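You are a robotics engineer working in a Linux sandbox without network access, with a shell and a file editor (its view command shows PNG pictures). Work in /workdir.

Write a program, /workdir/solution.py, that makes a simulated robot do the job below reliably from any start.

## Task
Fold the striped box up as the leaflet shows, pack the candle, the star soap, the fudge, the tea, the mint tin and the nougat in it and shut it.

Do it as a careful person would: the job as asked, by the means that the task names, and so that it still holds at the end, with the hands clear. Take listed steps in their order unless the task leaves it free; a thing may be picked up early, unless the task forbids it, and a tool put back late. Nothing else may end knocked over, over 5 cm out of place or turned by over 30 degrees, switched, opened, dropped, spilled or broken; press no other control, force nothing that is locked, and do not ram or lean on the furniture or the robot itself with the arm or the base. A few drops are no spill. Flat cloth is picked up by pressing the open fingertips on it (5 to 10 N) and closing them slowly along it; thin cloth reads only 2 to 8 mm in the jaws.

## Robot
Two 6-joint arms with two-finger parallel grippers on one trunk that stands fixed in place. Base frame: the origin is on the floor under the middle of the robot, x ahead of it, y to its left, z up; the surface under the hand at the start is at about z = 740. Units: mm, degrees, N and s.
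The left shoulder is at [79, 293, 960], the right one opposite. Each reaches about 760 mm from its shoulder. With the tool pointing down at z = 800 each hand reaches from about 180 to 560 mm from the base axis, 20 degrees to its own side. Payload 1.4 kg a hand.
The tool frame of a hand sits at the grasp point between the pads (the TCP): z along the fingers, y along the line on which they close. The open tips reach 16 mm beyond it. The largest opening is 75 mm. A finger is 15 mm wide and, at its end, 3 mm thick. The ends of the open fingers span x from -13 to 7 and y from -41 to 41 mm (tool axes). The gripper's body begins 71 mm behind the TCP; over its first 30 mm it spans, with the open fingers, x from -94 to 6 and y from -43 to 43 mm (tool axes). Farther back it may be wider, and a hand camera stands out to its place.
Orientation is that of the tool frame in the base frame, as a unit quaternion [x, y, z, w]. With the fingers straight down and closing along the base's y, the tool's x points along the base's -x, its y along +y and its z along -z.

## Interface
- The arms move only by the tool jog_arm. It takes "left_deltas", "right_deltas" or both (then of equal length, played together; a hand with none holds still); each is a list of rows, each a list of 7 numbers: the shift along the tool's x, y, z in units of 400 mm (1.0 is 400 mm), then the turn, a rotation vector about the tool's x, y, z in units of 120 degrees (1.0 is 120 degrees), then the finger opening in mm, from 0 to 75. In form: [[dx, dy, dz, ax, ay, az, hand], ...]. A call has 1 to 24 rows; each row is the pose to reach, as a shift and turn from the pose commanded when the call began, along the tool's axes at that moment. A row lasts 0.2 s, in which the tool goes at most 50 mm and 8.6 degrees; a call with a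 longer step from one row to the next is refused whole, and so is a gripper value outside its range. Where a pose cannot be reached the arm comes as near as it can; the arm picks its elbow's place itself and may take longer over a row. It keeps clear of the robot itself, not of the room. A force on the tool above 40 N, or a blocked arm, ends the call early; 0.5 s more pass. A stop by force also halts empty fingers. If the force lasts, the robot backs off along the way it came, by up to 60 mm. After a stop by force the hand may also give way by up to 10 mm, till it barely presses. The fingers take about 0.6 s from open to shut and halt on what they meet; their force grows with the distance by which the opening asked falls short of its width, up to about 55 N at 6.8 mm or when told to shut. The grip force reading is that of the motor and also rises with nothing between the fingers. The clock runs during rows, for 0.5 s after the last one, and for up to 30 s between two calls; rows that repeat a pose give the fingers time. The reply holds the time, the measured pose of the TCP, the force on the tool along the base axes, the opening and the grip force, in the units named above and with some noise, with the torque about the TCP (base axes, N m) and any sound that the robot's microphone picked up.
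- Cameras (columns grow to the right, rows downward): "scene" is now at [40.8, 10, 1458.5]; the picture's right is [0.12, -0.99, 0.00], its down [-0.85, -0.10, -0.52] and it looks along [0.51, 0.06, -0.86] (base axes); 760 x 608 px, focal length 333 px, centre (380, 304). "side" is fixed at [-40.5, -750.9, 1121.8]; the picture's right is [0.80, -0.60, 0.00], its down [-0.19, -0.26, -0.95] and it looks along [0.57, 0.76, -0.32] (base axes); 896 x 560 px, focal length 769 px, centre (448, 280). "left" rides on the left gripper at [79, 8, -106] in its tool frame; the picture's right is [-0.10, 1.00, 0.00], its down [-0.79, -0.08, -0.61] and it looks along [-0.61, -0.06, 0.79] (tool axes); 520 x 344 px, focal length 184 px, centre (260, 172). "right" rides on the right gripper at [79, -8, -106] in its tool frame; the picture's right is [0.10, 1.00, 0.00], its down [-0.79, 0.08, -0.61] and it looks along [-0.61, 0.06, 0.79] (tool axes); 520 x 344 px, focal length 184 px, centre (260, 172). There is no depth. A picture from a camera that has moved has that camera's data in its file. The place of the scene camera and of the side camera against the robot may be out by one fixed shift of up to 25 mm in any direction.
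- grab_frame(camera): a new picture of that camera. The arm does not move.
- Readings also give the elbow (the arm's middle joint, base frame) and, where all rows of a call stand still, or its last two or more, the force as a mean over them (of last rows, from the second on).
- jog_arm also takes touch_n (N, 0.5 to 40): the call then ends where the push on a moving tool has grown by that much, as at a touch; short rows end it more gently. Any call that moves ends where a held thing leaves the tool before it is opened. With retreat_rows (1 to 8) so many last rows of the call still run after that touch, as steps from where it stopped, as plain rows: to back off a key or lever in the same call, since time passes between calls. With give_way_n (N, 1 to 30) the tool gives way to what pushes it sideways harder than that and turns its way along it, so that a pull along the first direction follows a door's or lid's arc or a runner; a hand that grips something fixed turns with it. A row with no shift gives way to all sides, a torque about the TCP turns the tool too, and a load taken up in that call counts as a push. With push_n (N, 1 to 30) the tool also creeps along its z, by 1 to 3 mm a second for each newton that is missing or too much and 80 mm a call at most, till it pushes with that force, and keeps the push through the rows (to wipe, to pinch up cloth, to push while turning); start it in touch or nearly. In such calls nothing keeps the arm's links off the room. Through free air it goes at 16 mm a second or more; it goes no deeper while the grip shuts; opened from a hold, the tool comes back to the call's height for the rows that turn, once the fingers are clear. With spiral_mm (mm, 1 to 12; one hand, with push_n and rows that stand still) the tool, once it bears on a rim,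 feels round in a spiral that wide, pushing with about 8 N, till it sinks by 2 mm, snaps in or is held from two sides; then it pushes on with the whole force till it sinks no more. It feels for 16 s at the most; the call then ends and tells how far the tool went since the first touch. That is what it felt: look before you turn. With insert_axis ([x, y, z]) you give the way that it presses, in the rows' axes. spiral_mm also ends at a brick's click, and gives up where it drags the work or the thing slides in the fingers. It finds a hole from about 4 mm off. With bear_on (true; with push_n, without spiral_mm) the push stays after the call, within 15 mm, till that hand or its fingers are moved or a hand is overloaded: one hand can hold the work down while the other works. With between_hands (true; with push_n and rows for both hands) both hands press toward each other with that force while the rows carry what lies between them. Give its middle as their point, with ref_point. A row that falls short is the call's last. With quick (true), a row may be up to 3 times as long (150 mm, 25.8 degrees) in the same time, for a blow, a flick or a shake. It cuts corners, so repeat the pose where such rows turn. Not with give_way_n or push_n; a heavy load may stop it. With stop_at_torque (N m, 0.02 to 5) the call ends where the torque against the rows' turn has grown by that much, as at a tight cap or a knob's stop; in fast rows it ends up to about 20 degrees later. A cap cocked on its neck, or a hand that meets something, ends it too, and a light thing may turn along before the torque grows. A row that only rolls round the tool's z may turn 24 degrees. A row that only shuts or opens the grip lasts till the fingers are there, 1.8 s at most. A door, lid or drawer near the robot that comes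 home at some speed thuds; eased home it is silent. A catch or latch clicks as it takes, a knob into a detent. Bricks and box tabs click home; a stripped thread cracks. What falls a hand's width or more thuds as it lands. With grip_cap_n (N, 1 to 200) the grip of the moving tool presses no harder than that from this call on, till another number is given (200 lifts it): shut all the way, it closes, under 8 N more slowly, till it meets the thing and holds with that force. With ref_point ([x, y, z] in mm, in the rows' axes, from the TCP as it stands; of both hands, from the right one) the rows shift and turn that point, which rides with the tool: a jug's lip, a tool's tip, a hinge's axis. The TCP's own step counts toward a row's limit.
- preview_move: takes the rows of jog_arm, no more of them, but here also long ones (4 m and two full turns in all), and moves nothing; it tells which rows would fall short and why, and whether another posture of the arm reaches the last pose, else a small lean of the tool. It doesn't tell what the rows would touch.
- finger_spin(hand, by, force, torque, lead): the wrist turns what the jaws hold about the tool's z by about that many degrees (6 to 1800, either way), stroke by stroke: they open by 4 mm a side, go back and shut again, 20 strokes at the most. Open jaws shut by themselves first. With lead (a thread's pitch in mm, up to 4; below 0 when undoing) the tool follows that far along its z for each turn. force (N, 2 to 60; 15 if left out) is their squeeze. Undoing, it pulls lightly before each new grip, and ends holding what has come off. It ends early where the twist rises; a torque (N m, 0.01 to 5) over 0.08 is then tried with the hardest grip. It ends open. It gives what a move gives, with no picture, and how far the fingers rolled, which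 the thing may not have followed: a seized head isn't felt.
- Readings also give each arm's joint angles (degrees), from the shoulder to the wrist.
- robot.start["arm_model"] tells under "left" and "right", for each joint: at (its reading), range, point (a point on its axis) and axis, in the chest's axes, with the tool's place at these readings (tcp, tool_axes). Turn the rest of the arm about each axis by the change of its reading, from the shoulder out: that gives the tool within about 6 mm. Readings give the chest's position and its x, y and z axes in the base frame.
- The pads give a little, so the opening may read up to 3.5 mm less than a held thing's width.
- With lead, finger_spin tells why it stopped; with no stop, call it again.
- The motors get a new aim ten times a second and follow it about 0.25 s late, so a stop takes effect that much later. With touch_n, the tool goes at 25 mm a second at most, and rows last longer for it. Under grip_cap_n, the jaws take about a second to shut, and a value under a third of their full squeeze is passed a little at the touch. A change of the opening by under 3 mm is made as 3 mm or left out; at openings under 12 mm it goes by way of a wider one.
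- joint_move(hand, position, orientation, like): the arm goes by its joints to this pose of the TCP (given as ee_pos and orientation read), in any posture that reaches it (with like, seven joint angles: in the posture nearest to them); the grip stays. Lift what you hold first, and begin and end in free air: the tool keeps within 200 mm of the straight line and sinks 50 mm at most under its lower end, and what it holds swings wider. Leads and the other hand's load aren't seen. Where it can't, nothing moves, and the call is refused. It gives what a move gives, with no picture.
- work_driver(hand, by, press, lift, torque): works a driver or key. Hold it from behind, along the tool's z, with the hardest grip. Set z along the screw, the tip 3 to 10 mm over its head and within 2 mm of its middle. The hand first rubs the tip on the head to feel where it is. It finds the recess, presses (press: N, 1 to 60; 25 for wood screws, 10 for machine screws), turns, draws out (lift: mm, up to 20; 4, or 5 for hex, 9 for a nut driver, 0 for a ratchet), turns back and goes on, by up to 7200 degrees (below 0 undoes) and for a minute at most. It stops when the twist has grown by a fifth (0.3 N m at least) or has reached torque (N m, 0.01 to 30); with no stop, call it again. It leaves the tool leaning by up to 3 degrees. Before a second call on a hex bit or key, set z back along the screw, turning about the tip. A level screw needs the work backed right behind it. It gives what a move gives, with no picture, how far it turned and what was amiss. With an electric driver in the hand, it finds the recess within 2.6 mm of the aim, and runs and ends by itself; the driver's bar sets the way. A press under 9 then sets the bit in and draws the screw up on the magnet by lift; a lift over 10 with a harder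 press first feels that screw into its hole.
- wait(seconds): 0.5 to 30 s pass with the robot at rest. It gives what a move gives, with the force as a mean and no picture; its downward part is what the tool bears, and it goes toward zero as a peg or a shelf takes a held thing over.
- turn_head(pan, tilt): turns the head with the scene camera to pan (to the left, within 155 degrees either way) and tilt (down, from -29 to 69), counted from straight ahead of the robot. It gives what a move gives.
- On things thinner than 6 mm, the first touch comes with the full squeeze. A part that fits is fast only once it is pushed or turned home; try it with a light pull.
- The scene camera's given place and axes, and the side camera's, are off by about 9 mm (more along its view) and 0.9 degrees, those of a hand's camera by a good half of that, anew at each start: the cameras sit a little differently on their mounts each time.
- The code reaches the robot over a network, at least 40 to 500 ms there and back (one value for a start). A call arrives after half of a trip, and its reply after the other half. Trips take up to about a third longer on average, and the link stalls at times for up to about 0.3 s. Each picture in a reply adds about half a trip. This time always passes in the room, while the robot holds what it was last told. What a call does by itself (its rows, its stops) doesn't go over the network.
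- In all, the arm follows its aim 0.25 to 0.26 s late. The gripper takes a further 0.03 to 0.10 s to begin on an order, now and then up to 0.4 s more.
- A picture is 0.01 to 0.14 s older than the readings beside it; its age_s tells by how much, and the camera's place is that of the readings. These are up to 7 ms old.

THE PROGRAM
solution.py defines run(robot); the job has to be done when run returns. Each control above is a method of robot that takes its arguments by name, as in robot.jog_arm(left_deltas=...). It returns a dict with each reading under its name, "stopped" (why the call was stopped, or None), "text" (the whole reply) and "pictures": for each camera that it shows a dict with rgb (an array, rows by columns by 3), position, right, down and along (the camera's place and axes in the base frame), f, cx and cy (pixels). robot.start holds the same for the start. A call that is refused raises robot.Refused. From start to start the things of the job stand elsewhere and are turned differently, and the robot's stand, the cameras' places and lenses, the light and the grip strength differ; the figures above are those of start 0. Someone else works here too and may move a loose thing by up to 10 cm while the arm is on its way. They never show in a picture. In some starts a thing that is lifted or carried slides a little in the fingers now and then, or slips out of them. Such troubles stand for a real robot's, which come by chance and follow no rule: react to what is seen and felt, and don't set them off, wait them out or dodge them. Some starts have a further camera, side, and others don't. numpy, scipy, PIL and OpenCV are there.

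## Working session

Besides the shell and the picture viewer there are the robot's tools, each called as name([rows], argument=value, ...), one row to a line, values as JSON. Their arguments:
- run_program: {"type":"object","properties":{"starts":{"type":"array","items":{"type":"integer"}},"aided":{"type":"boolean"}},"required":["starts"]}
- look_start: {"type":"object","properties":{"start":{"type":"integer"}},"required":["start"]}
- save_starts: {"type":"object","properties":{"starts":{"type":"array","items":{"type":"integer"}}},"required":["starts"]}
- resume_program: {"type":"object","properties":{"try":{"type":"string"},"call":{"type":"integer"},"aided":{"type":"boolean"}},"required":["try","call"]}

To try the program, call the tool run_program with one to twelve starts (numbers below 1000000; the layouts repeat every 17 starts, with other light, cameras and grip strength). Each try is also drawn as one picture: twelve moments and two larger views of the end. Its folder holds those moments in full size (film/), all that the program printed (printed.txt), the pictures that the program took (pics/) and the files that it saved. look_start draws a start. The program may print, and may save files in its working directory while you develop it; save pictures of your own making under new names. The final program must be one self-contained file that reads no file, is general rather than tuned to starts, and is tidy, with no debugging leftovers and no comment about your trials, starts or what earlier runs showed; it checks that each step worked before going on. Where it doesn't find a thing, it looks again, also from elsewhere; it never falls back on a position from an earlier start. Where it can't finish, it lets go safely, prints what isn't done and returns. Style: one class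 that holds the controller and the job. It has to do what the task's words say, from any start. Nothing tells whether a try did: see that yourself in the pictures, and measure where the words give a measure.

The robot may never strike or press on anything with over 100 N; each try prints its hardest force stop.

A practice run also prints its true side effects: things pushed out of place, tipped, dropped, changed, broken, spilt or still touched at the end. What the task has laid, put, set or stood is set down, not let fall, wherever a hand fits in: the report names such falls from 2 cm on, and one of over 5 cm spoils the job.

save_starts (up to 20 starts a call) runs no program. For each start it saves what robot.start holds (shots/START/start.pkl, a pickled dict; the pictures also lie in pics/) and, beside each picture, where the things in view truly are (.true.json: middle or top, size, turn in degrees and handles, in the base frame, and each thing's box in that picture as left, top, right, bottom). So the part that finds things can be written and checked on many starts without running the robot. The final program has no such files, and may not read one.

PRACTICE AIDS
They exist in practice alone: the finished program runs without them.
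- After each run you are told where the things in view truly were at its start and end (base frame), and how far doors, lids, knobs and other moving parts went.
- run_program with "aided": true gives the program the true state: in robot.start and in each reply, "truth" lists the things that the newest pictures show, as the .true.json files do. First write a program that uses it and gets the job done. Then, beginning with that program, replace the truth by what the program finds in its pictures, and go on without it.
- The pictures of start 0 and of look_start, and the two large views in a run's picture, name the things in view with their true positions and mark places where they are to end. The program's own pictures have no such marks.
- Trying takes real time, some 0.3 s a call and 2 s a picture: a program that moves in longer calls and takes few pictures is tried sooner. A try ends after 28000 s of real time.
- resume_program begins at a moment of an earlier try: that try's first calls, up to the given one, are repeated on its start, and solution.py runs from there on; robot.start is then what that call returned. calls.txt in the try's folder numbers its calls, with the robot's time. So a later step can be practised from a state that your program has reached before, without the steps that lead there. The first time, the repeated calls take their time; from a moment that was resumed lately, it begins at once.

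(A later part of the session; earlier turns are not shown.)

```bash
cd /workdir; ls; ls dev; wc -l dev/*.py; cat solution.py; cat dev/core.py
```

```text
dev
pics
runs
shots
solution.py
start0
state
v
L
M
__pycache__
cal0.py
cal1.py
cal2.py
cal3.py
cal4.py
cals.pkl
core.py
dev2.py
dv.py
ev.py
fold.py
fold_old.txt
lg.py
lib.py
lid.py
model.py
mont.py
off.py
ov.py
setup.py
setup_old.txt
sight.py
st.py
    26 dev/cal0.py
    27 dev/cal1.py
    31 dev/cal2.py
    57 dev/cal3.py
    61 dev/cal4.py
   245 dev/core.py
    44 dev/dev2.py
    46 dev/dv.py
    16 dev/ev.py
   198 dev/fold.py
    16 dev/lg.py
   110 dev/lib.py
   122 dev/lid.py
    84 dev/model.py
    18 dev/mont.py
    23 dev/off.py
    23 dev/ov.py
   351 dev/setup.py
   307 dev/sight.py
    28 dev/st.py
  1833 total
import sys; sys.path.insert(0,'/workdir/dev')
from dev2 import *
from lid import *
def job(b):
    def see(k): b.park('right'); b.look('scene'); b.rep(k); b.keep(k)
    b.angles.update({'near back ear':84,'far back ear':84})
    b.approach('right',place([0,200,0],stance(0)),150)
    b.hold_front()
    b.raise_back_wall(); see('m')
    for end in 'near','far':
        b.crease_wing(end); see(end)
    b.crease_flap(); see('n'); b.angles['back']=29
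    b.squeeze_flap(); see('o')
run=runner(Lid,job,'048_start12:l')
import re
from contextlib import suppress

import cv2
import numpy as np
from scipy.spatial.transform import Rotation

HANDS = ("left", "right")
DOWN = np.diag([-1.0, 1.0, -1.0])
JOINTS = [0, 1, 3, 4, 5, 6]
STIFFNESS = np.array([220.0, 350.0, 190.0, 22.0, 14.0, 11.0])
SAG = np.array([0.0, 0.08, 0.03, 0.55, 0.9, 0.0])


def pose(p=(0, 0, 0), R=None):
    T = np.eye(4)
    T[:3, 3] = p
    if R is not None:
        T[:3, :3] = R
    return T


def unit(v):
    v = np.asarray(v, float)
    return v / np.linalg.norm(v, axis=-1, keepdims=True)


def rot(axis, degrees):
    axis = np.eye(3)["xyz".index(axis)] if isinstance(axis, str) else unit(axis)
    return cv2.Rodrigues(axis * np.radians(degrees))[0]


def rotvec(R):
    return np.degrees(Rotation.from_matrix(R).as_rotvec())


def inv(T):
    return pose(-T[:3, :3].T @ T[:3, 3], T[:3, :3].T)


def apply(T, points):
    return np.asarray(points, float) @ T[:3, :3].T + T[:3, 3]


def about(point, axis, degrees):
    R = rot(axis, degrees)
    return pose(np.asarray(point, float) - R @ point, R)


def twist(x):
    return pose(x[:3], cv2.Rodrigues(np.radians(np.asarray(x[3:6], float)))[0])


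def blend(A, B, share):
    turn = Rotation.from_matrix(A[:3, :3].T @ B[:3, :3]).as_rotvec() * share
    return pose(A[:3, 3] + share * (B[:3, 3] - A[:3, 3]), A[:3, :3] @ cv2.Rodrigues(turn)[0])


def steps(A, B, shift, turn):
    D = inv(A) @ B
    return int(np.ceil(max(np.linalg.norm(D[:3, 3]) / shift, np.linalg.norm(rotvec(D[:3, :3])) / turn, 0.01)))


def aim(fingers, camera):
    z = unit(fingers)
    x = unit(np.asarray(camera, float) - z * (z @ camera))
    return np.c_[x, np.cross(z, x), z]


def place(point, R, tip=(0, 0, 16)):
    return pose(np.asarray(point, float) - R @ np.asarray(tip, float), R)


def sin(degrees):
    return np.sin(np.radians(degrees))


def cos(degrees):
    return np.cos(np.radians(degrees))


class Trouble(Exception):
    pass


class Core:
    def __init__(self, robot, model=None):
        self.robot = robot
        self.state = robot.start
        self.clicks = 0
        model = model or robot.start["arm_model"]
        self.arm = {h: self.read_arm(model[h], robot.start["chest position"]) for h in HANDS}
        self.offset = {h: np.zeros(6) for h in HANDS}
        self.sent = {h: self.reading(h) for h in HANDS}
        self.grip = {h: 75.0 for h in HANDS}
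        self.load = {h: np.zeros(3) for h in HANDS}
        self.goal = {h: self.hand(h) for h in HANDS}

    @staticmethod
    def read_arm(model, chest):
        at = np.array(model["at"])[JOINTS]
        p = np.array(model["point"])[JOINTS] + [0, 0, round(chest[2], -1)]
        axes = unit(np.array(model["axis"])[JOINTS])
        wrist = p[5] + axes[5] * ((p[4] - p[5]) @ axes[5])
        out = unit(np.r_[p[3, :2] - p[0, :2], 0])
        fore = p[3] - p[2]
        tcp = np.array(model["tcp"]) + [0, 0, round(chest[2], -1)]
        return dict(base=np.r_[p[0, :2], p[1, 2]], shoulder=(p[1] - p[0]) @ out,
                    upper=np.linalg.norm(p[2] - p[1]), fore=np.linalg.norm(fore),
                    kink=np.degrees(np.arctan2(fore @ out, fore[2])) - at[1] - at[2],
                    neck=np.linalg.norm(wrist - p[3]), wrist=np.array(model["tool_axes"]) @ (wrist - tcp),
                    range=np.array(model["range"])[JOINTS])

    def chain(self, h, q):
        a = self.arm[h]
        out, left, up = np.array([cos(q[0]), sin(q[0]), 0]), np.array([-sin(q[0]), cos(q[0]), 0]), np.array([0, 0, 1.0])
        lean = lambda angle: sin(angle) * out + cos(angle) * up
        pitch = q[1] + q[2] + q[3]
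        shoulder = a["base"] + a["shoulder"] * out
        elbow = shoulder + a["upper"] * lean(q[1])
        knuckle = elbow + a["fore"] * lean(q[1] + q[2] + a["kink"])
        wrist = knuckle + a["neck"] * lean(pitch)
        z = lean(pitch) * sin(q[4]) + left * cos(q[4])
        x = lean(pitch + 90) * cos(q[5]) + np.cross(z, lean(pitch + 90)) * sin(q[5])
        R = np.c_[x, np.cross(z, x), z]
        return (pose(wrist - R @ a["wrist"], R), np.array([a["base"], shoulder, elbow, knuckle, wrist, wrist]),
                np.array([up, left, left, left, lean(pitch + 90), z]))

    def solve(self, h, T):
        a = self.arm[h]
        w = apply(T, a["wrist"]) - a["base"]
        turn = np.degrees(np.arctan2(w[1], w[0]))
        out, left = np.array([cos(turn), sin(turn), 0]), np.array([-sin(turn), cos(turn), 0])
        x, z = T[:3, 0], T[:3, 2]
        pitch = np.degrees(np.arctan2(z @ out, z[2])) % 360
        r, s = w @ out - a["shoulder"] - a["neck"] * sin(pitch), w[2] - a["neck"] * cos(pitch)
        c = (r * r + s * s - a["upper"] ** 2 - a["fore"] ** 2) / (2 * a["upper"] * a["fore"])
        bend = np.degrees(np.arccos(np.clip(c, -1, 1))) - 100 * max(c - 0.94, 0) * 10
        lift = np.degrees(np.arctan2(r, s) - np.arctan2(a["fore"] * sin(bend), a["upper"] + a["fore"] * cos(bend)))
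        e = cos(pitch) * out - sin(pitch) * np.array([0, 0, 1.0])
        roll = np.degrees(np.arctan2(x @ np.cross(z, e), x @ e))
        elbow = bend - a["kink"]
        return np.array([turn, lift, elbow, pitch - lift - elbow, np.degrees(np.arccos(np.clip(z @ left, -1, 1))), roll])

    def margin(self, h, q):
        limits = self.arm[h]["range"]
        return min(np.minimum(q - limits[:, 0], limits[:, 1] - q).min(), q[2] + self.arm[h]["kink"] - 20)

    def torques(self, h, q, force):
        T, points, axes = self.chain(h, q)
        masses = [(1, points[1:3].mean(0), 1.3), (2, points[2:4].mean(0), 1.0), (4, points[4], 0.85), (5, apply(T, [-40, 0, -90]), 0.65)]
        weight = sum(np.where(np.arange(6) <= j, (np.cross(c - points, [0, 0, -9.8 * m]) * axes).sum(1), 0) for j, c, m in masses)
        return weight / 1000, (np.cross(apply(T, [0, 0, 16]) - points, force) * axes).sum(1) / 1000

    def true_pose(self, h, read, offset=None):
        q = self.solve(h, read)
        return self.chain(h, q + (self.offset[h] if offset is None else offset) + SAG * self.torques(h, q, np.zeros(3))[0])[0]

    def command(self, h, T, force):
        q = self.solve(h, T)
        weight, push = self.torques(h, q, force)
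        q = q - self.offset[h] - SAG * weight + np.degrees(push / STIFFNESS)
        return self.chain(h, q)[0], q

    def reading(self, h):
        return pose(self.state[h + "_ee_pos"], Rotation.from_quat(self.state[h + "_orientation"]).as_matrix())

    def hand(self, h):
        return self.true_pose(h, self.reading(h))

    def force(self, h):
        return np.array(self.state.get(h + "_mean force", self.state[h + "_wrist_force"]))

    def call(self, name, **args):
        reply = getattr(self.robot, name)(**args)
        if "t" in reply:
            self.state = reply
            self.clicks += sum(line.count("click") for line in reply["text"].splitlines() if line.startswith("heard"))
        return reply

    def play(self, rows, grips=None, carrying=False, **options):
        """Runs lists of commanded poses, one list a hand. Raises Trouble where they are cut short."""
        count = max(map(len, rows.values()))
        fill = lambda items: list(items) + list(items[-1:]) * (count - len(items))
        todo = {h: list(zip(fill(poses), fill((grips or {}).get(h) or [self.grip[h]]))) for h, poses in rows.items()}
        while any(todo.values()):
            gap, args = max(steps(self.sent[h], todo[h][0][0], 49, 8.5) for h in rows), {}
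            for h in rows:
                T, width = todo[h][0]
                todo[h] = [(blend(self.sent[h], T, k / gap), width) for k in range(1, gap)] + todo[h]
                deltas = [(inv(self.sent[h]) @ T, width) for T, width in todo[h][:24]]
                args[h + "_deltas"] = [[*map(float, D[:3, 3] / 400), *map(float, rotvec(D[:3, :3]) / 120), float(np.clip(w, 0, 75))] for D, w in deltas]
            reply = self.call("jog_arm", **args, **options)
            why = reply["stopped"] or next((line for line in reply["text"].splitlines() if "out of reach" in line or "blocked" in line), None)
            for h in rows:
                T, self.grip[h] = todo[h][:24][-1]
                self.sent[h] = self.reading(h) if why else T
            for h in HANDS if why else ():
                self.sync(h)
            done = 24
            if why and "held thing left" in why and not carrying:
                done = min(int(re.search(r"row (\d+)", reply["text"]).group(1)), *map(len, todo.values())) - 1
            elif why:
                for h in rows:
                    self.goal[h], self.load[h], self.grip[h] = self.true_pose(h, self.sent[h]), np.zeros(3), self.state[h + "_width"]
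                raise Trouble(why)
            todo = {h: left[done:] for h, left in todo.items()}
        return reply

    def plan(self, h, path, grip=None, force=None, step=40, turn=7.5):
        """Rows through true poses in straight lines; grip and force (the push, base axes) hold for the end or for each pose."""
        path = [path] if isinstance(path, np.ndarray) and path.ndim == 2 else list(path)
        force = np.zeros(3) if force is None else np.asarray(force, float)
        forces = force if force.ndim == 2 else np.linspace(self.load[h], force, len(path) + 1)[1:]
        gradual = np.ndim(grip) > 0
        grips = grip if gradual else [self.grip[h] if grip is None else grip] * len(path)
        rows, widths = [self.sent[h]], []
        last, push, width = self.goal[h], self.load[h], self.grip[h]
        for T, next_push, next_width in zip(path, forces, grips):
            count = steps(last, T, step, turn)
            for share in np.arange(1, count + 1) / count:
                C, q = self.command(h, blend(last, T, share), push + share * (next_push - push))
                if self.margin(h, q) < 0.5:
                    raise Trouble(f"the {h} hand can't reach {T[:3, 3].round()} {q.round()}")
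                parts = steps(rows[-1], C, 48, 8.4)
                rows += [blend(rows[-1], C, k / parts) for k in range(1, parts + 1)]
                widths += [width + share * (next_width - width) if gradual else next_width] * parts
            last, push, width = T, next_push, next_width
        self.goal[h], self.load[h] = last, push
        return rows[1:], widths

    def move(self, h, path, grip=None, force=None, step=40, turn=7.5, rest=0, **options):
        rows, widths = self.plan(h, path, grip, force, step, turn)
        return self.play({h: rows + rows[-1:] * rest}, {h: widths}, **options)

    def arc(self, h, stops):
        """The poses that a hand passes as it goes by its joints from one true pose through the others."""
        joints = [self.solve(h, T) for T in stops]
        return [self.chain(h, q)[0] for a, b in zip(joints, joints[1:]) for q in np.linspace(a, b, int(abs(b - a).max() / 6) + 2)[1:]]

    def sync(self, h):
        """Makes the robot's commanded pose the one that the program keeps."""
        T = self.sent[h]
        with suppress(self.robot.Refused):
            self.call("joint_move", hand=h, position=T[:3, 3].tolist(), orientation=Rotation.from_matrix(T[:3, :3]).as_quat().tolist())
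```

```bash
cd /workdir; cat dev/sight.py; cat dev/dev2.py
```

```text
from core import *
from scipy.optimize import least_squares

TABLE = 740.0
CARD = 1.5
UP = np.array([0.0, 0.0, 1.0])


def mirrored(points):
    return [(-u, v) for u, v in points[::-1]]


def symmetric(points):
    return points + mirrored(points)


def cut_blank():
    """The panels of the blank as name: (parent, point on the crease, fold axis, outline); v runs from front to lid."""
    panels = {"base": (None, (0, 0), (1, 0), symmetric([(91, -69.5), (91, 69.5)])),
              "front": ("base", (0, -69.5), (-1, 0), symmetric([(91, -121.5), (91, -69.5)])),
              "top": ("front", (0, -121.5), (-1, 0), symmetric([(88.5, -126.4), (88.5, -121.5)])),
              "inner": ("top", (0, -126.4), (-1, 0), symmetric([(85.3, -176.8), (88.5, -126.4)])),
              "back": ("base", (0, 69.5), (1, 0), symmetric([(91, 69.5), (91, 122.5)])),
              "lid": ("back", (0, 122.5), (1, 0), symmetric([(87.7, 122.5), (87.7, 254)])),
              "flap": ("lid", (0, 254), (1, 0), symmetric([(82, 254), (72, 299.3)]))}
    for s, end, way in ((1, "near", list), (-1, "far", mirrored)):
        side = end + " side"
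        panels[side] = ("base", (91 * s, 0), (0, -s), way([(91, -67.2), (143, -67.2), (143, 67.2), (91, 67.2)]))
        panels[end + " front ear"] = (side, (0, -67.2), (-1, 0), way([(92.3, -127.3), (130.5, -127.3), (141.2, -108), (141.2, -67.2), (92.3, -67.2)]))
        panels[end + " back ear"] = (side, (0, 67.2), (1, 0), way([(92.3, 67.2), (141.2, 67.2), (141.2, 103), (130.5, 124), (92.3, 124)]))
        panels[end + " wing"] = ("lid", (87.7 * s, 0), (0, -s), way([(87.7, 124.5), (103.9, 130.5), (118.4, 146), (132.5, 174.5), (132.5, 232.4), (87.7, 250)]))
    return panels


PANELS = cut_blank()


def frames(angles):
    """Where each panel lies in the frame of the box."""
    found = {"base": pose(UP * CARD / 2)}
    for name, (parent, point, axis, _) in list(PANELS.items())[1:]:
        found[name] = found[parent] @ about([*point, 0], [*axis, 0], angles.get(name, 0))
    return found


def carried(name, by):
    return name is not None and (name == by or carried(PANELS[name][0], by))


def rim(step):
    """Points along all panel edges: panel, place and outward normal, in the flat blank."""
    names, points, normals = [], [], []
    for name, (_, _, _, outline) in PANELS.items():
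        for a, b in zip(np.array(outline, float), np.roll(outline, -1, 0)):
            count = int(np.linalg.norm(b - a) / step)
            for i in range(count):
                names.append(name)
                points.append([*(a + (b - a) * (i + 0.5) / count), 0])
                normals.append(unit([b[1] - a[1], a[0] - b[0], 0]))
    return np.array(names), np.array(points), np.array(normals)


RIM = rim(5)


def covered(eye, points, placed):
    """Which lines of sight, from the eye through the points, meet a panel."""
    met = np.zeros(len(points), bool)
    for name, T in placed.items():
        start, way = apply(inv(T), eye), (points - eye) @ T[:3, :3]
        far = -start[2] / np.where(abs(way[:, 2]) < 1e-9, 1e-9, way[:, 2])
        spot = start[:2] + far[:, None] * way[:, :2]
        outline = np.array(PANELS[name][3], float)
        edge, reach = np.roll(outline, -1, 0) - outline, spot[:, None] - outline
        met |= (far > 0) & (edge[:, 0] * reach[..., 1] - edge[:, 1] * reach[..., 0] > -0.5 * np.linalg.norm(edge, axis=1)).all(1)
    return met


def project(view, C, points):
    local = (np.asarray(points, float) - C[:3, 3]) @ C[:3, :3]
    return local[..., :2] / np.maximum(local[..., 2:], 1) * view["f"] + view["centre"]


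def rays(view, C, pixels):
    flat = (np.asarray(pixels, float) - view["centre"]) / view["f"]
    return np.concatenate([flat, np.ones_like(flat[..., :1])], -1) @ C[:3, :3].T


def sample(image, pixels):
    return cv2.remap(image, np.clip(pixels, -9, 9999).astype(np.float32), None, cv2.INTER_LINEAR)


def blur(image, sigma):
    return cv2.GaussianBlur(image, (0, 0), sigma)


def level(T):
    return pose([*T[:2, 3], TABLE], rot("z", heading(T[:3, 0])))


def heading(v):
    return np.degrees(np.arctan2(v[1], v[0]))


def nudge(x, pivot):
    return pose(pivot) @ twist(x) @ pose(-np.asarray(pivot, float))


def nominal_mount(h):
    s = 1 if h == "left" else -1
    u, _, v = np.linalg.svd([[-0.097 * s, -0.787, -0.609], [0.995, -0.077 * s, -0.06 * s], [0, -0.612, 0.791]])
    return pose([79.5, 7.77 * s, -106.3], u @ v)


class Sight(Core):
    def __init__(self, robot, model=None):
        super().__init__(robot, model)
        self.mount = {h: nominal_mount(h) for h in HANDS}
        self.head = np.eye(4)
        self.tint = {}
        self.box = None
        self.angles = dict.fromkeys(list(PANELS)[1:], 0.0)
        self.sightings, self.tips, self.stands = [], [], []
        self.errors = np.zeros(30)

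    # Pictures

    def look(self, camera):
        return self.prepare(camera, self.call("grab_frame", camera=camera)["pictures"][camera])

    def prepare(self, camera, picture):
        """Adds to a picture its colours relative to the table's, which the camera's cast doesn't change."""
        rgb = np.asarray(picture["rgb"], np.float32) + 1
        chroma = lambda image: np.log(image[..., ::2] / image[..., 1:2])
        soft, fine = chroma(blur(rgb, 2.0)), chroma(blur(rgb, 0.8))
        light = blur(rgb.mean(2), 1.5)
        if camera not in self.tint:
            green = -soft.sum(2)
            pale = (light > 80) & (soft[..., 0] < -0.02) & (soft[..., 1] < -0.01) & (green < 0.4)
            top = pale & (green > np.percentile(green[pale], 50))
            self.tint[camera] = np.median(soft[top], 0), np.median(light[top])
        tint, bright = self.tint[camera]
        soft, fine = soft - tint, fine - tint
        lit = cv2.erode((light > 0.35 * bright).astype(np.float32), np.ones((3, 3)))
        card = np.clip((soft[..., 1] - 0.45 * abs(soft[..., 0] - 0.02) - 0.035) / 0.02, -1, 1) * lit
        given = pose(picture["position"], np.c_[picture["right"], picture["down"], picture["along"]])
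        return dict(camera=camera, given=given, f=picture["f"], centre=np.array([picture["cx"], picture["cy"]]) - 0.5,
                    joints={h: self.solve(h, self.reading(h)) for h in HANDS},
                    rgb=rgb, chroma=soft, lit=lit, card=card, paler=np.clip(fine[..., 1] + 0.5 * fine[..., 0], -0.05, 0.18))

    def camera(self, view):
        h = view["camera"]
        if h not in HANDS:
            return view["given"] @ self.head
        return self.true_pose(h, view["given"] @ inv(nominal_mount(h))) @ self.mount[h]

    def silhouette(self, view, C, angles):
        """The rim points that a camera sees against the background, with their pixels and outward directions."""
        placed = frames(angles)
        names, flat, normals = RIM
        T = np.array([placed[name] for name in names])
        points = np.einsum("nij,nj->ni", T[:, :3, :3], flat) + T[:, :3, 3]
        out, face = np.einsum("nij,nj->ni", T[:, :3, :3], normals), T[:, :3, 2]
        pixels = project(view, C, points)
        along = project(view, C, points + np.cross(face, out)) - pixels
        across = unit(np.c_[along[:, 1], -along[:, 0]] + 1e-9)
        across *= np.sign(((project(view, C, points + out) - pixels) * across).sum(1))[:, None]
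        points = points + face * CARD / 2 * np.sign(((project(view, C, points + face) - pixels) * across).sum(1))[:, None]
        keep = ((points - C[:3, 3]) @ C[:3, 2] > 30) & (abs(pixels - view["centre"]) < view["centre"] + 40).all(1)
        for gap in (2, 6):
            keep &= ~covered(C[:3, 3], C[:3, 3] + rays(view, C, pixels + gap * across), placed)
        keep &= covered(C[:3, 3], C[:3, 3] + rays(view, C, pixels - 2 * across), placed)
        return names[keep], points[keep], project(view, C, points[keep]), across[keep], placed

    @staticmethod
    def edges(view, pixels, across, reach):
        """How far from each pixel, along its direction, the card ends; and where that could be seen at all."""
        spots = pixels[:, None] + across[:, None] * np.arange(-reach - 3, reach + 4)[:, None]
        step = cv2.filter2D(sample(view["paler"], spots), -1, np.array([[1, 1, 1, 0, -1, -1, -1]]) / 3)[:, 3:-3]
        clear = cv2.erode(sample(view["lit"], spots), np.ones((1, 7)))[:, 3:-3] > 0.99
        step = step * clear
        rows, best = np.arange(len(step)), np.clip((step * np.hanning(6 * reach + 1)[2 * reach:4 * reach + 1]).argmax(1), 1, 2 * reach - 1)
        before, peak, after = step[rows, best - 1], step[rows, best], step[rows, best + 1]
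        shift = best - reach + np.clip(0.5 * (before - after) / np.minimum(before - 2 * peak + after, -1e-6), -1, 1)
        green = np.linalg.norm(sample(view["chroma"], spots[:, -2:-1])[:, 0], axis=1) < 0.07
        on_card = sample(view["card"], spots[:, -2:-1])[:, 0] > 0.5
        return shift, peak > 0.045, clear[:, reach] & (green | on_card)

    def fit(self, view, C, angles, spread, free=None, pivot=(0, 0, 0), reaches=(14, 9, 6, 4, 3, 3)):
        """Fits the camera's pose in the box's frame, and the free angles, to the outline of the card."""
        free = free or {}
        x, weight = np.zeros(6 + len(free)), np.diag(1 / np.square([*spread, *free.values()]))
        result = dict(C=C, angles=angles, share=0, count=0, sigma=dict(free), information=np.zeros((6, 6)))
        for reach in reaches:
            seen, now = nudge(x, pivot) @ C, {**angles, **{name: angles[name] + x[6 + i] for i, name in enumerate(free)}}
            names, points, pixels, across, placed = self.silhouette(view, seen, now)
            if len(points) < 10:
                return result
            shift, found, open_to_view = self.edges(view, pixels, across, reach)
            local = (points - seen[:3, 3]) @ seen[:3, :3]
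            slope = np.c_[across, -(across * local[:, :2]).sum(1) / local[:, 2]] * view["f"] / local[:, 2:] @ seen[:3, :3].T
            J = [-slope, -np.radians(np.cross(points - pivot - x[:3], slope))]
            for name in free:
                _, point, axis, _ = PANELS[name]
                sweep = np.cross(placed[name][:3, :3] @ [*axis, 0], points - apply(placed[name], [*point, 0]))
                J.append((np.radians((sweep * slope).sum(1)) * [carried(other, name) for other in names])[:, None])
            J, scale, change = np.hstack(J), max(reach / 4, 0.7), np.zeros_like(x)
            for _ in range(6):
                miss = shift - J @ change
                trust = found / (scale ** 2 + miss ** 2) / 4
                information = J.T @ (J * trust[:, None])
                change = np.linalg.solve(information + weight, J.T @ (trust * shift) - weight @ x)
            x = x + change
        good = found & (abs(miss) < 1.5)
        sigma = np.sqrt(np.diag(np.linalg.inv(information + weight)))
        return dict(C=nudge(x, pivot) @ C, angles={**angles, **{name: angles[name] + x[6 + i] for i, name in enumerate(free)}},
                    share=(good & open_to_view).sum() / max(open_to_view.sum(), 1), count=good.sum(),
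                    sigma=dict(zip(free, sigma[6:])), information=information[:6, :6], doubt=sigma[:6])

    def search(self, view, C, angles, radius, turn, step=8):
        """Slides and turns the box over the table to where the picture shows card inside its outline and none outside."""
        _, points, pixels, across, _ = self.silhouette(view, C, angles)
        if len(points) < 10:
            return C
        depth = ((points - C[:3, 3]) @ C[:3, 2])[:, None]
        pick = slice(None, None, len(points) // 120 + 1)
        inside, outside = ((C[:3, 3] + rays(view, C, pixels + gap * across * view["f"] / depth) * depth)[pick] for gap in (-step, step))
        line = np.arange(-(radius // step), radius // step + 1) * step
        shifts = np.stack([*np.meshgrid(line, line), np.zeros((len(line),) * 2)], -1).reshape(-1, 1, 3)
        best = -np.inf, C
        for angle in np.arange(-(turn // 3), turn // 3 + 1) * 3:
            R = rot("z", angle)
            score = sum(sign * sample(view["card"], project(view, C, ring @ R.T + shifts)).sum(1) for sign, ring in ((1, inside), (-1, outside)))
            score = score - 0.02 * (np.linalg.norm(shifts[:, 0], axis=1) + abs(angle))
            if score.max() > best[0]:
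                best = score.max(), inv(pose(shifts[score.argmax(), 0], R)) @ C
        return best[1]

    def from_above(self, view, image, corner, size, z=TABLE, scale=2):
        """A map of a level plane: rows along x and columns along y from the corner, so many mm a cell."""
        x, y = np.meshgrid(*(c + scale * np.arange(s // scale) for c, s in zip(corner, size)), indexing="ij")
        return sample(image, project(view, self.camera(view), np.dstack([x, y, np.full(x.shape, z)])))

    def find_blank(self, view):
        """The flat blank anywhere on the table, or None."""
        corner = np.array([80, -700])
        card = cv2.morphologyEx((self.from_above(view, view["card"], corner, (800, 1100)) > 0).astype(np.uint8), cv2.MORPH_OPEN, np.ones((7, 7)))
        count, _, stats, middles = cv2.connectedComponentsWithStats(card)
        if count < 2:
            return None
        middle, fits = corner + 2 * middles[1 + stats[1:, 4].argmax()][::-1], []
        for yaw in range(0, 360, 45):
            guess = pose([*middle, TABLE], rot("z", yaw)) @ pose([0, -60, 0])
            C = self.search(view, inv(guess) @ self.camera(view), {}, 64, 24)
            fits.append(self.fit(view, C, {}, (15, 15, 8, 1, 1, 4), reaches=(8, 5, 3, 3)))
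        best = max(fits, key=lambda fit: fit["count"])
        return best if best["share"] > 0.7 and best["count"] > 90 else None

    # Calibration

    def note_fingertips(self, view):
        h = view["camera"]
        for side in (-1, 1):
            tip = np.array([5.8, side * (self.state[h + "_width"] / 2 + 1.4), 16])
            left, top = (project(view, self.mount[h], tip) - 16).astype(int)
            patch = cv2.resize(view["rgb"][top:top + 46, left:left + 32].mean(2), None, fx=4, fy=4, interpolation=cv2.INTER_CUBIC)
            dark, bright = np.percentile(patch[-24:], 5), np.median(patch[:40])
            labels = cv2.connectedComponents((patch < (dark + bright) / 2).astype(np.uint8))[1]
            if bright - dark > 50 and labels[-1].any():
                rows, columns = np.nonzero(labels == np.bincount(labels[-1])[1:].argmax() + 1)
                if rows.min() > 0:
                    apex = np.array([left, top]) + np.array([columns[rows < rows.min() + 4].mean() + 0.5, rows.min()]) / 4 - 0.5
                    self.tips.append((h, tip, (apex - view["centre"]) / view["f"]))

    def note_sighting(self, view, fit):
        loose = np.diag(np.square([0.7, 0.7, 0.5, 0.12, 0.12, 0.15]))
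        root = np.linalg.cholesky(np.linalg.inv(np.linalg.inv(fit["information"] + 1e-4 * np.eye(6)) + loose)).T
        self.sightings.append((dict(camera=view["camera"], given=view["given"]), len(self.stands) - 1, fit["C"], root))

    def adopt(self, errors):
        self.errors = errors
        for h, part in zip(HANDS, errors[:24].reshape(2, 12)):
            self.offset[h], self.mount[h] = part[:6], nominal_mount(h) @ twist(part[6:])
        self.head = twist(errors[24:])

    def adjust(self):
        """Finds the joint offsets, the cameras' seats and the blank's stands that agree best with all sightings."""
        usual = np.array([3, 3, 3, 3, 3, 3, 5, 5, 5, 0.6, 0.6, 0.6] * 2 + [12, 12, 12, 0.9, 0.9, 0.9])
        stand = lambda x, i: self.stands[i] @ twist([*x[30 + 3 * i:32 + 3 * i], 0, 0, 0, x[32 + 3 * i]])

        def misses(x):
            self.adopt(x[:30])
            rows = [x[:30] / usual, x[30:] / 200]
            for view, i, C, root in self.sightings:
                D = inv(stand(x, i)) @ self.camera(view) @ inv(C)
                rows.append(root @ np.r_[D[:3, 3], np.degrees(cv2.Rodrigues(D[:3, :3])[0].ravel())])
            for h, tip, seen in self.tips:
                local = apply(inv(self.mount[h]), tip)
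                rows.append((local[:2] / local[2] - seen) * 250)
            return np.concatenate(rows)

        before = {h: self.command(h, self.goal[h], np.zeros(3))[0] for h in HANDS}
        x = least_squares(misses, np.r_[self.errors, np.zeros(3 * len(self.stands))], loss="soft_l1", f_scale=2, max_nfev=12).x
        self.adopt(x[:30])
        self.stands = [stand(x, i) for i in range(len(self.stands))]
        self.box = self.stands[-1]
        self.goal = {h: self.true_pose(h, before[h]) for h in HANDS}
import glob,pickle,os,sys,time,traceback
import numpy as np
from sight import *
np.set_printoptions(precision=1,suppress=True,linewidth=220)
TN={'right side':'near side','left side':'far side','right front ear':'near front ear','left front ear':'far front ear','right back ear':'near back ear','left back ear':'far back ear','front wall':'front','wall top':'top','inner wall':'inner','back wall':'back','lid':'lid','lid flap':'flap','right lid wing':'near wing','left lid wing':'far wing'}
SH=lambda k:''.join(w[0] for w in k.split()) if ' ' in k else k
def dev(Base):
  class Dev(Base):
    def __init__(s,robot,resume=None):
        s.log=[]; s.n=0; s.clicks=0; s.truth={}; s.f=open('log.txt','a'); s.robot=robot; s.state=robot.start
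        if resume: s.__dict__.update(pickle.load(open(glob.glob('/workdir/runs/%s/%s.state'%tuple(resume.split(':')))[0],'rb')))
        else: super().__init__(robot)
        s.upd(robot.start)
    def keep(s,name):
        s.say('KEEP',name,s.n,time.strftime('%H:%M:%S'))
        pickle.dump({k:v for k,v in s.__dict__.items() if k not in('robot','log','f','state')},open(f'{name}.state','wb'))
    def say(s,*a): print(f"{s.n} {s.state['t']:.0f}s",*[f'{x:.1f}' if isinstance(x,float) and abs(x)>=1.01 else x for x in a],file=s.f,flush=True)
    def upd(s,r):
        for t in r.get('truth',[]): s.truth[t['name'].replace('striped box ','')]=t
    def call(s,name,**k):
        try: r=super().call(name,**k)
        except s.robot.Refused as e: s.say('REFUSED',name,e); raise
        s.n+=1; s.upd(r)
        extra=[l for l in r['text'].split('\n') if not l.startswith(('left_','right_','chest','head','t:','taken','stops so far')) and 'joints allow' not in l]
        if extra: s.say('   #',str(extra)[:150])
        s.log.append(dict(name=name,n=s.n,pic=r.get('pictures'),state={a:b for a,b in s.state.items() if a not in('pictures','truth','text')},ang=s.tang(),box=s.box,angles=dict(s.angles),tb=s.truth.get('striped box')))
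        return r
    def save(s): pickle.dump((s.log,{k:getattr(s,k,None) for k in ('offset','mount','head','tint','arm','free','clear','board','edge')}),open('log.pkl','wb'))
    def short(s,k): return SH(k)
    def tang(s): return {TN.get(k,k):t['now'] for k,t in s.truth.items() if 'now' in t}
    def ta(s): return ' '.join(f'{SH(k)}={v:.0f}' for k,v in s.tang().items() if abs(v)>1.5)
    def tb(s):
        t=s.truth.get('striped box'); return t and f"[{t['centre'][0]:.0f} {t['centre'][1]:.0f} {t['centre'][2]-741:.0f} y{t['yaw']:.0f} t{t['tilt']}]"
    def rep(s,tag,h='right'):
        tip=apply(inv(s.box),s.tip(h)); G=apply(s.here(h),[0,0,16])
        s.say(tag,'tip',tip,'e',tip-G,'F',(s.box[:3,:3].T@s.force(h)).round(),'w',s.state[h+'_width'],s.state[h+'_grasp_force'],s.ta(),s.tb())
  return Dev
def runner(Base,job,resume=None):
    def run(robot):
        b=dev(Base)(robot,resume)
        try: job(b)
        except Exception: b.say(' | '.join(l.strip()[-110:] for l in traceback.format_exc().split('\n') if 'File' in l or l[:1].isalpha())[-520:])
        finally: b.save()
    return run
```

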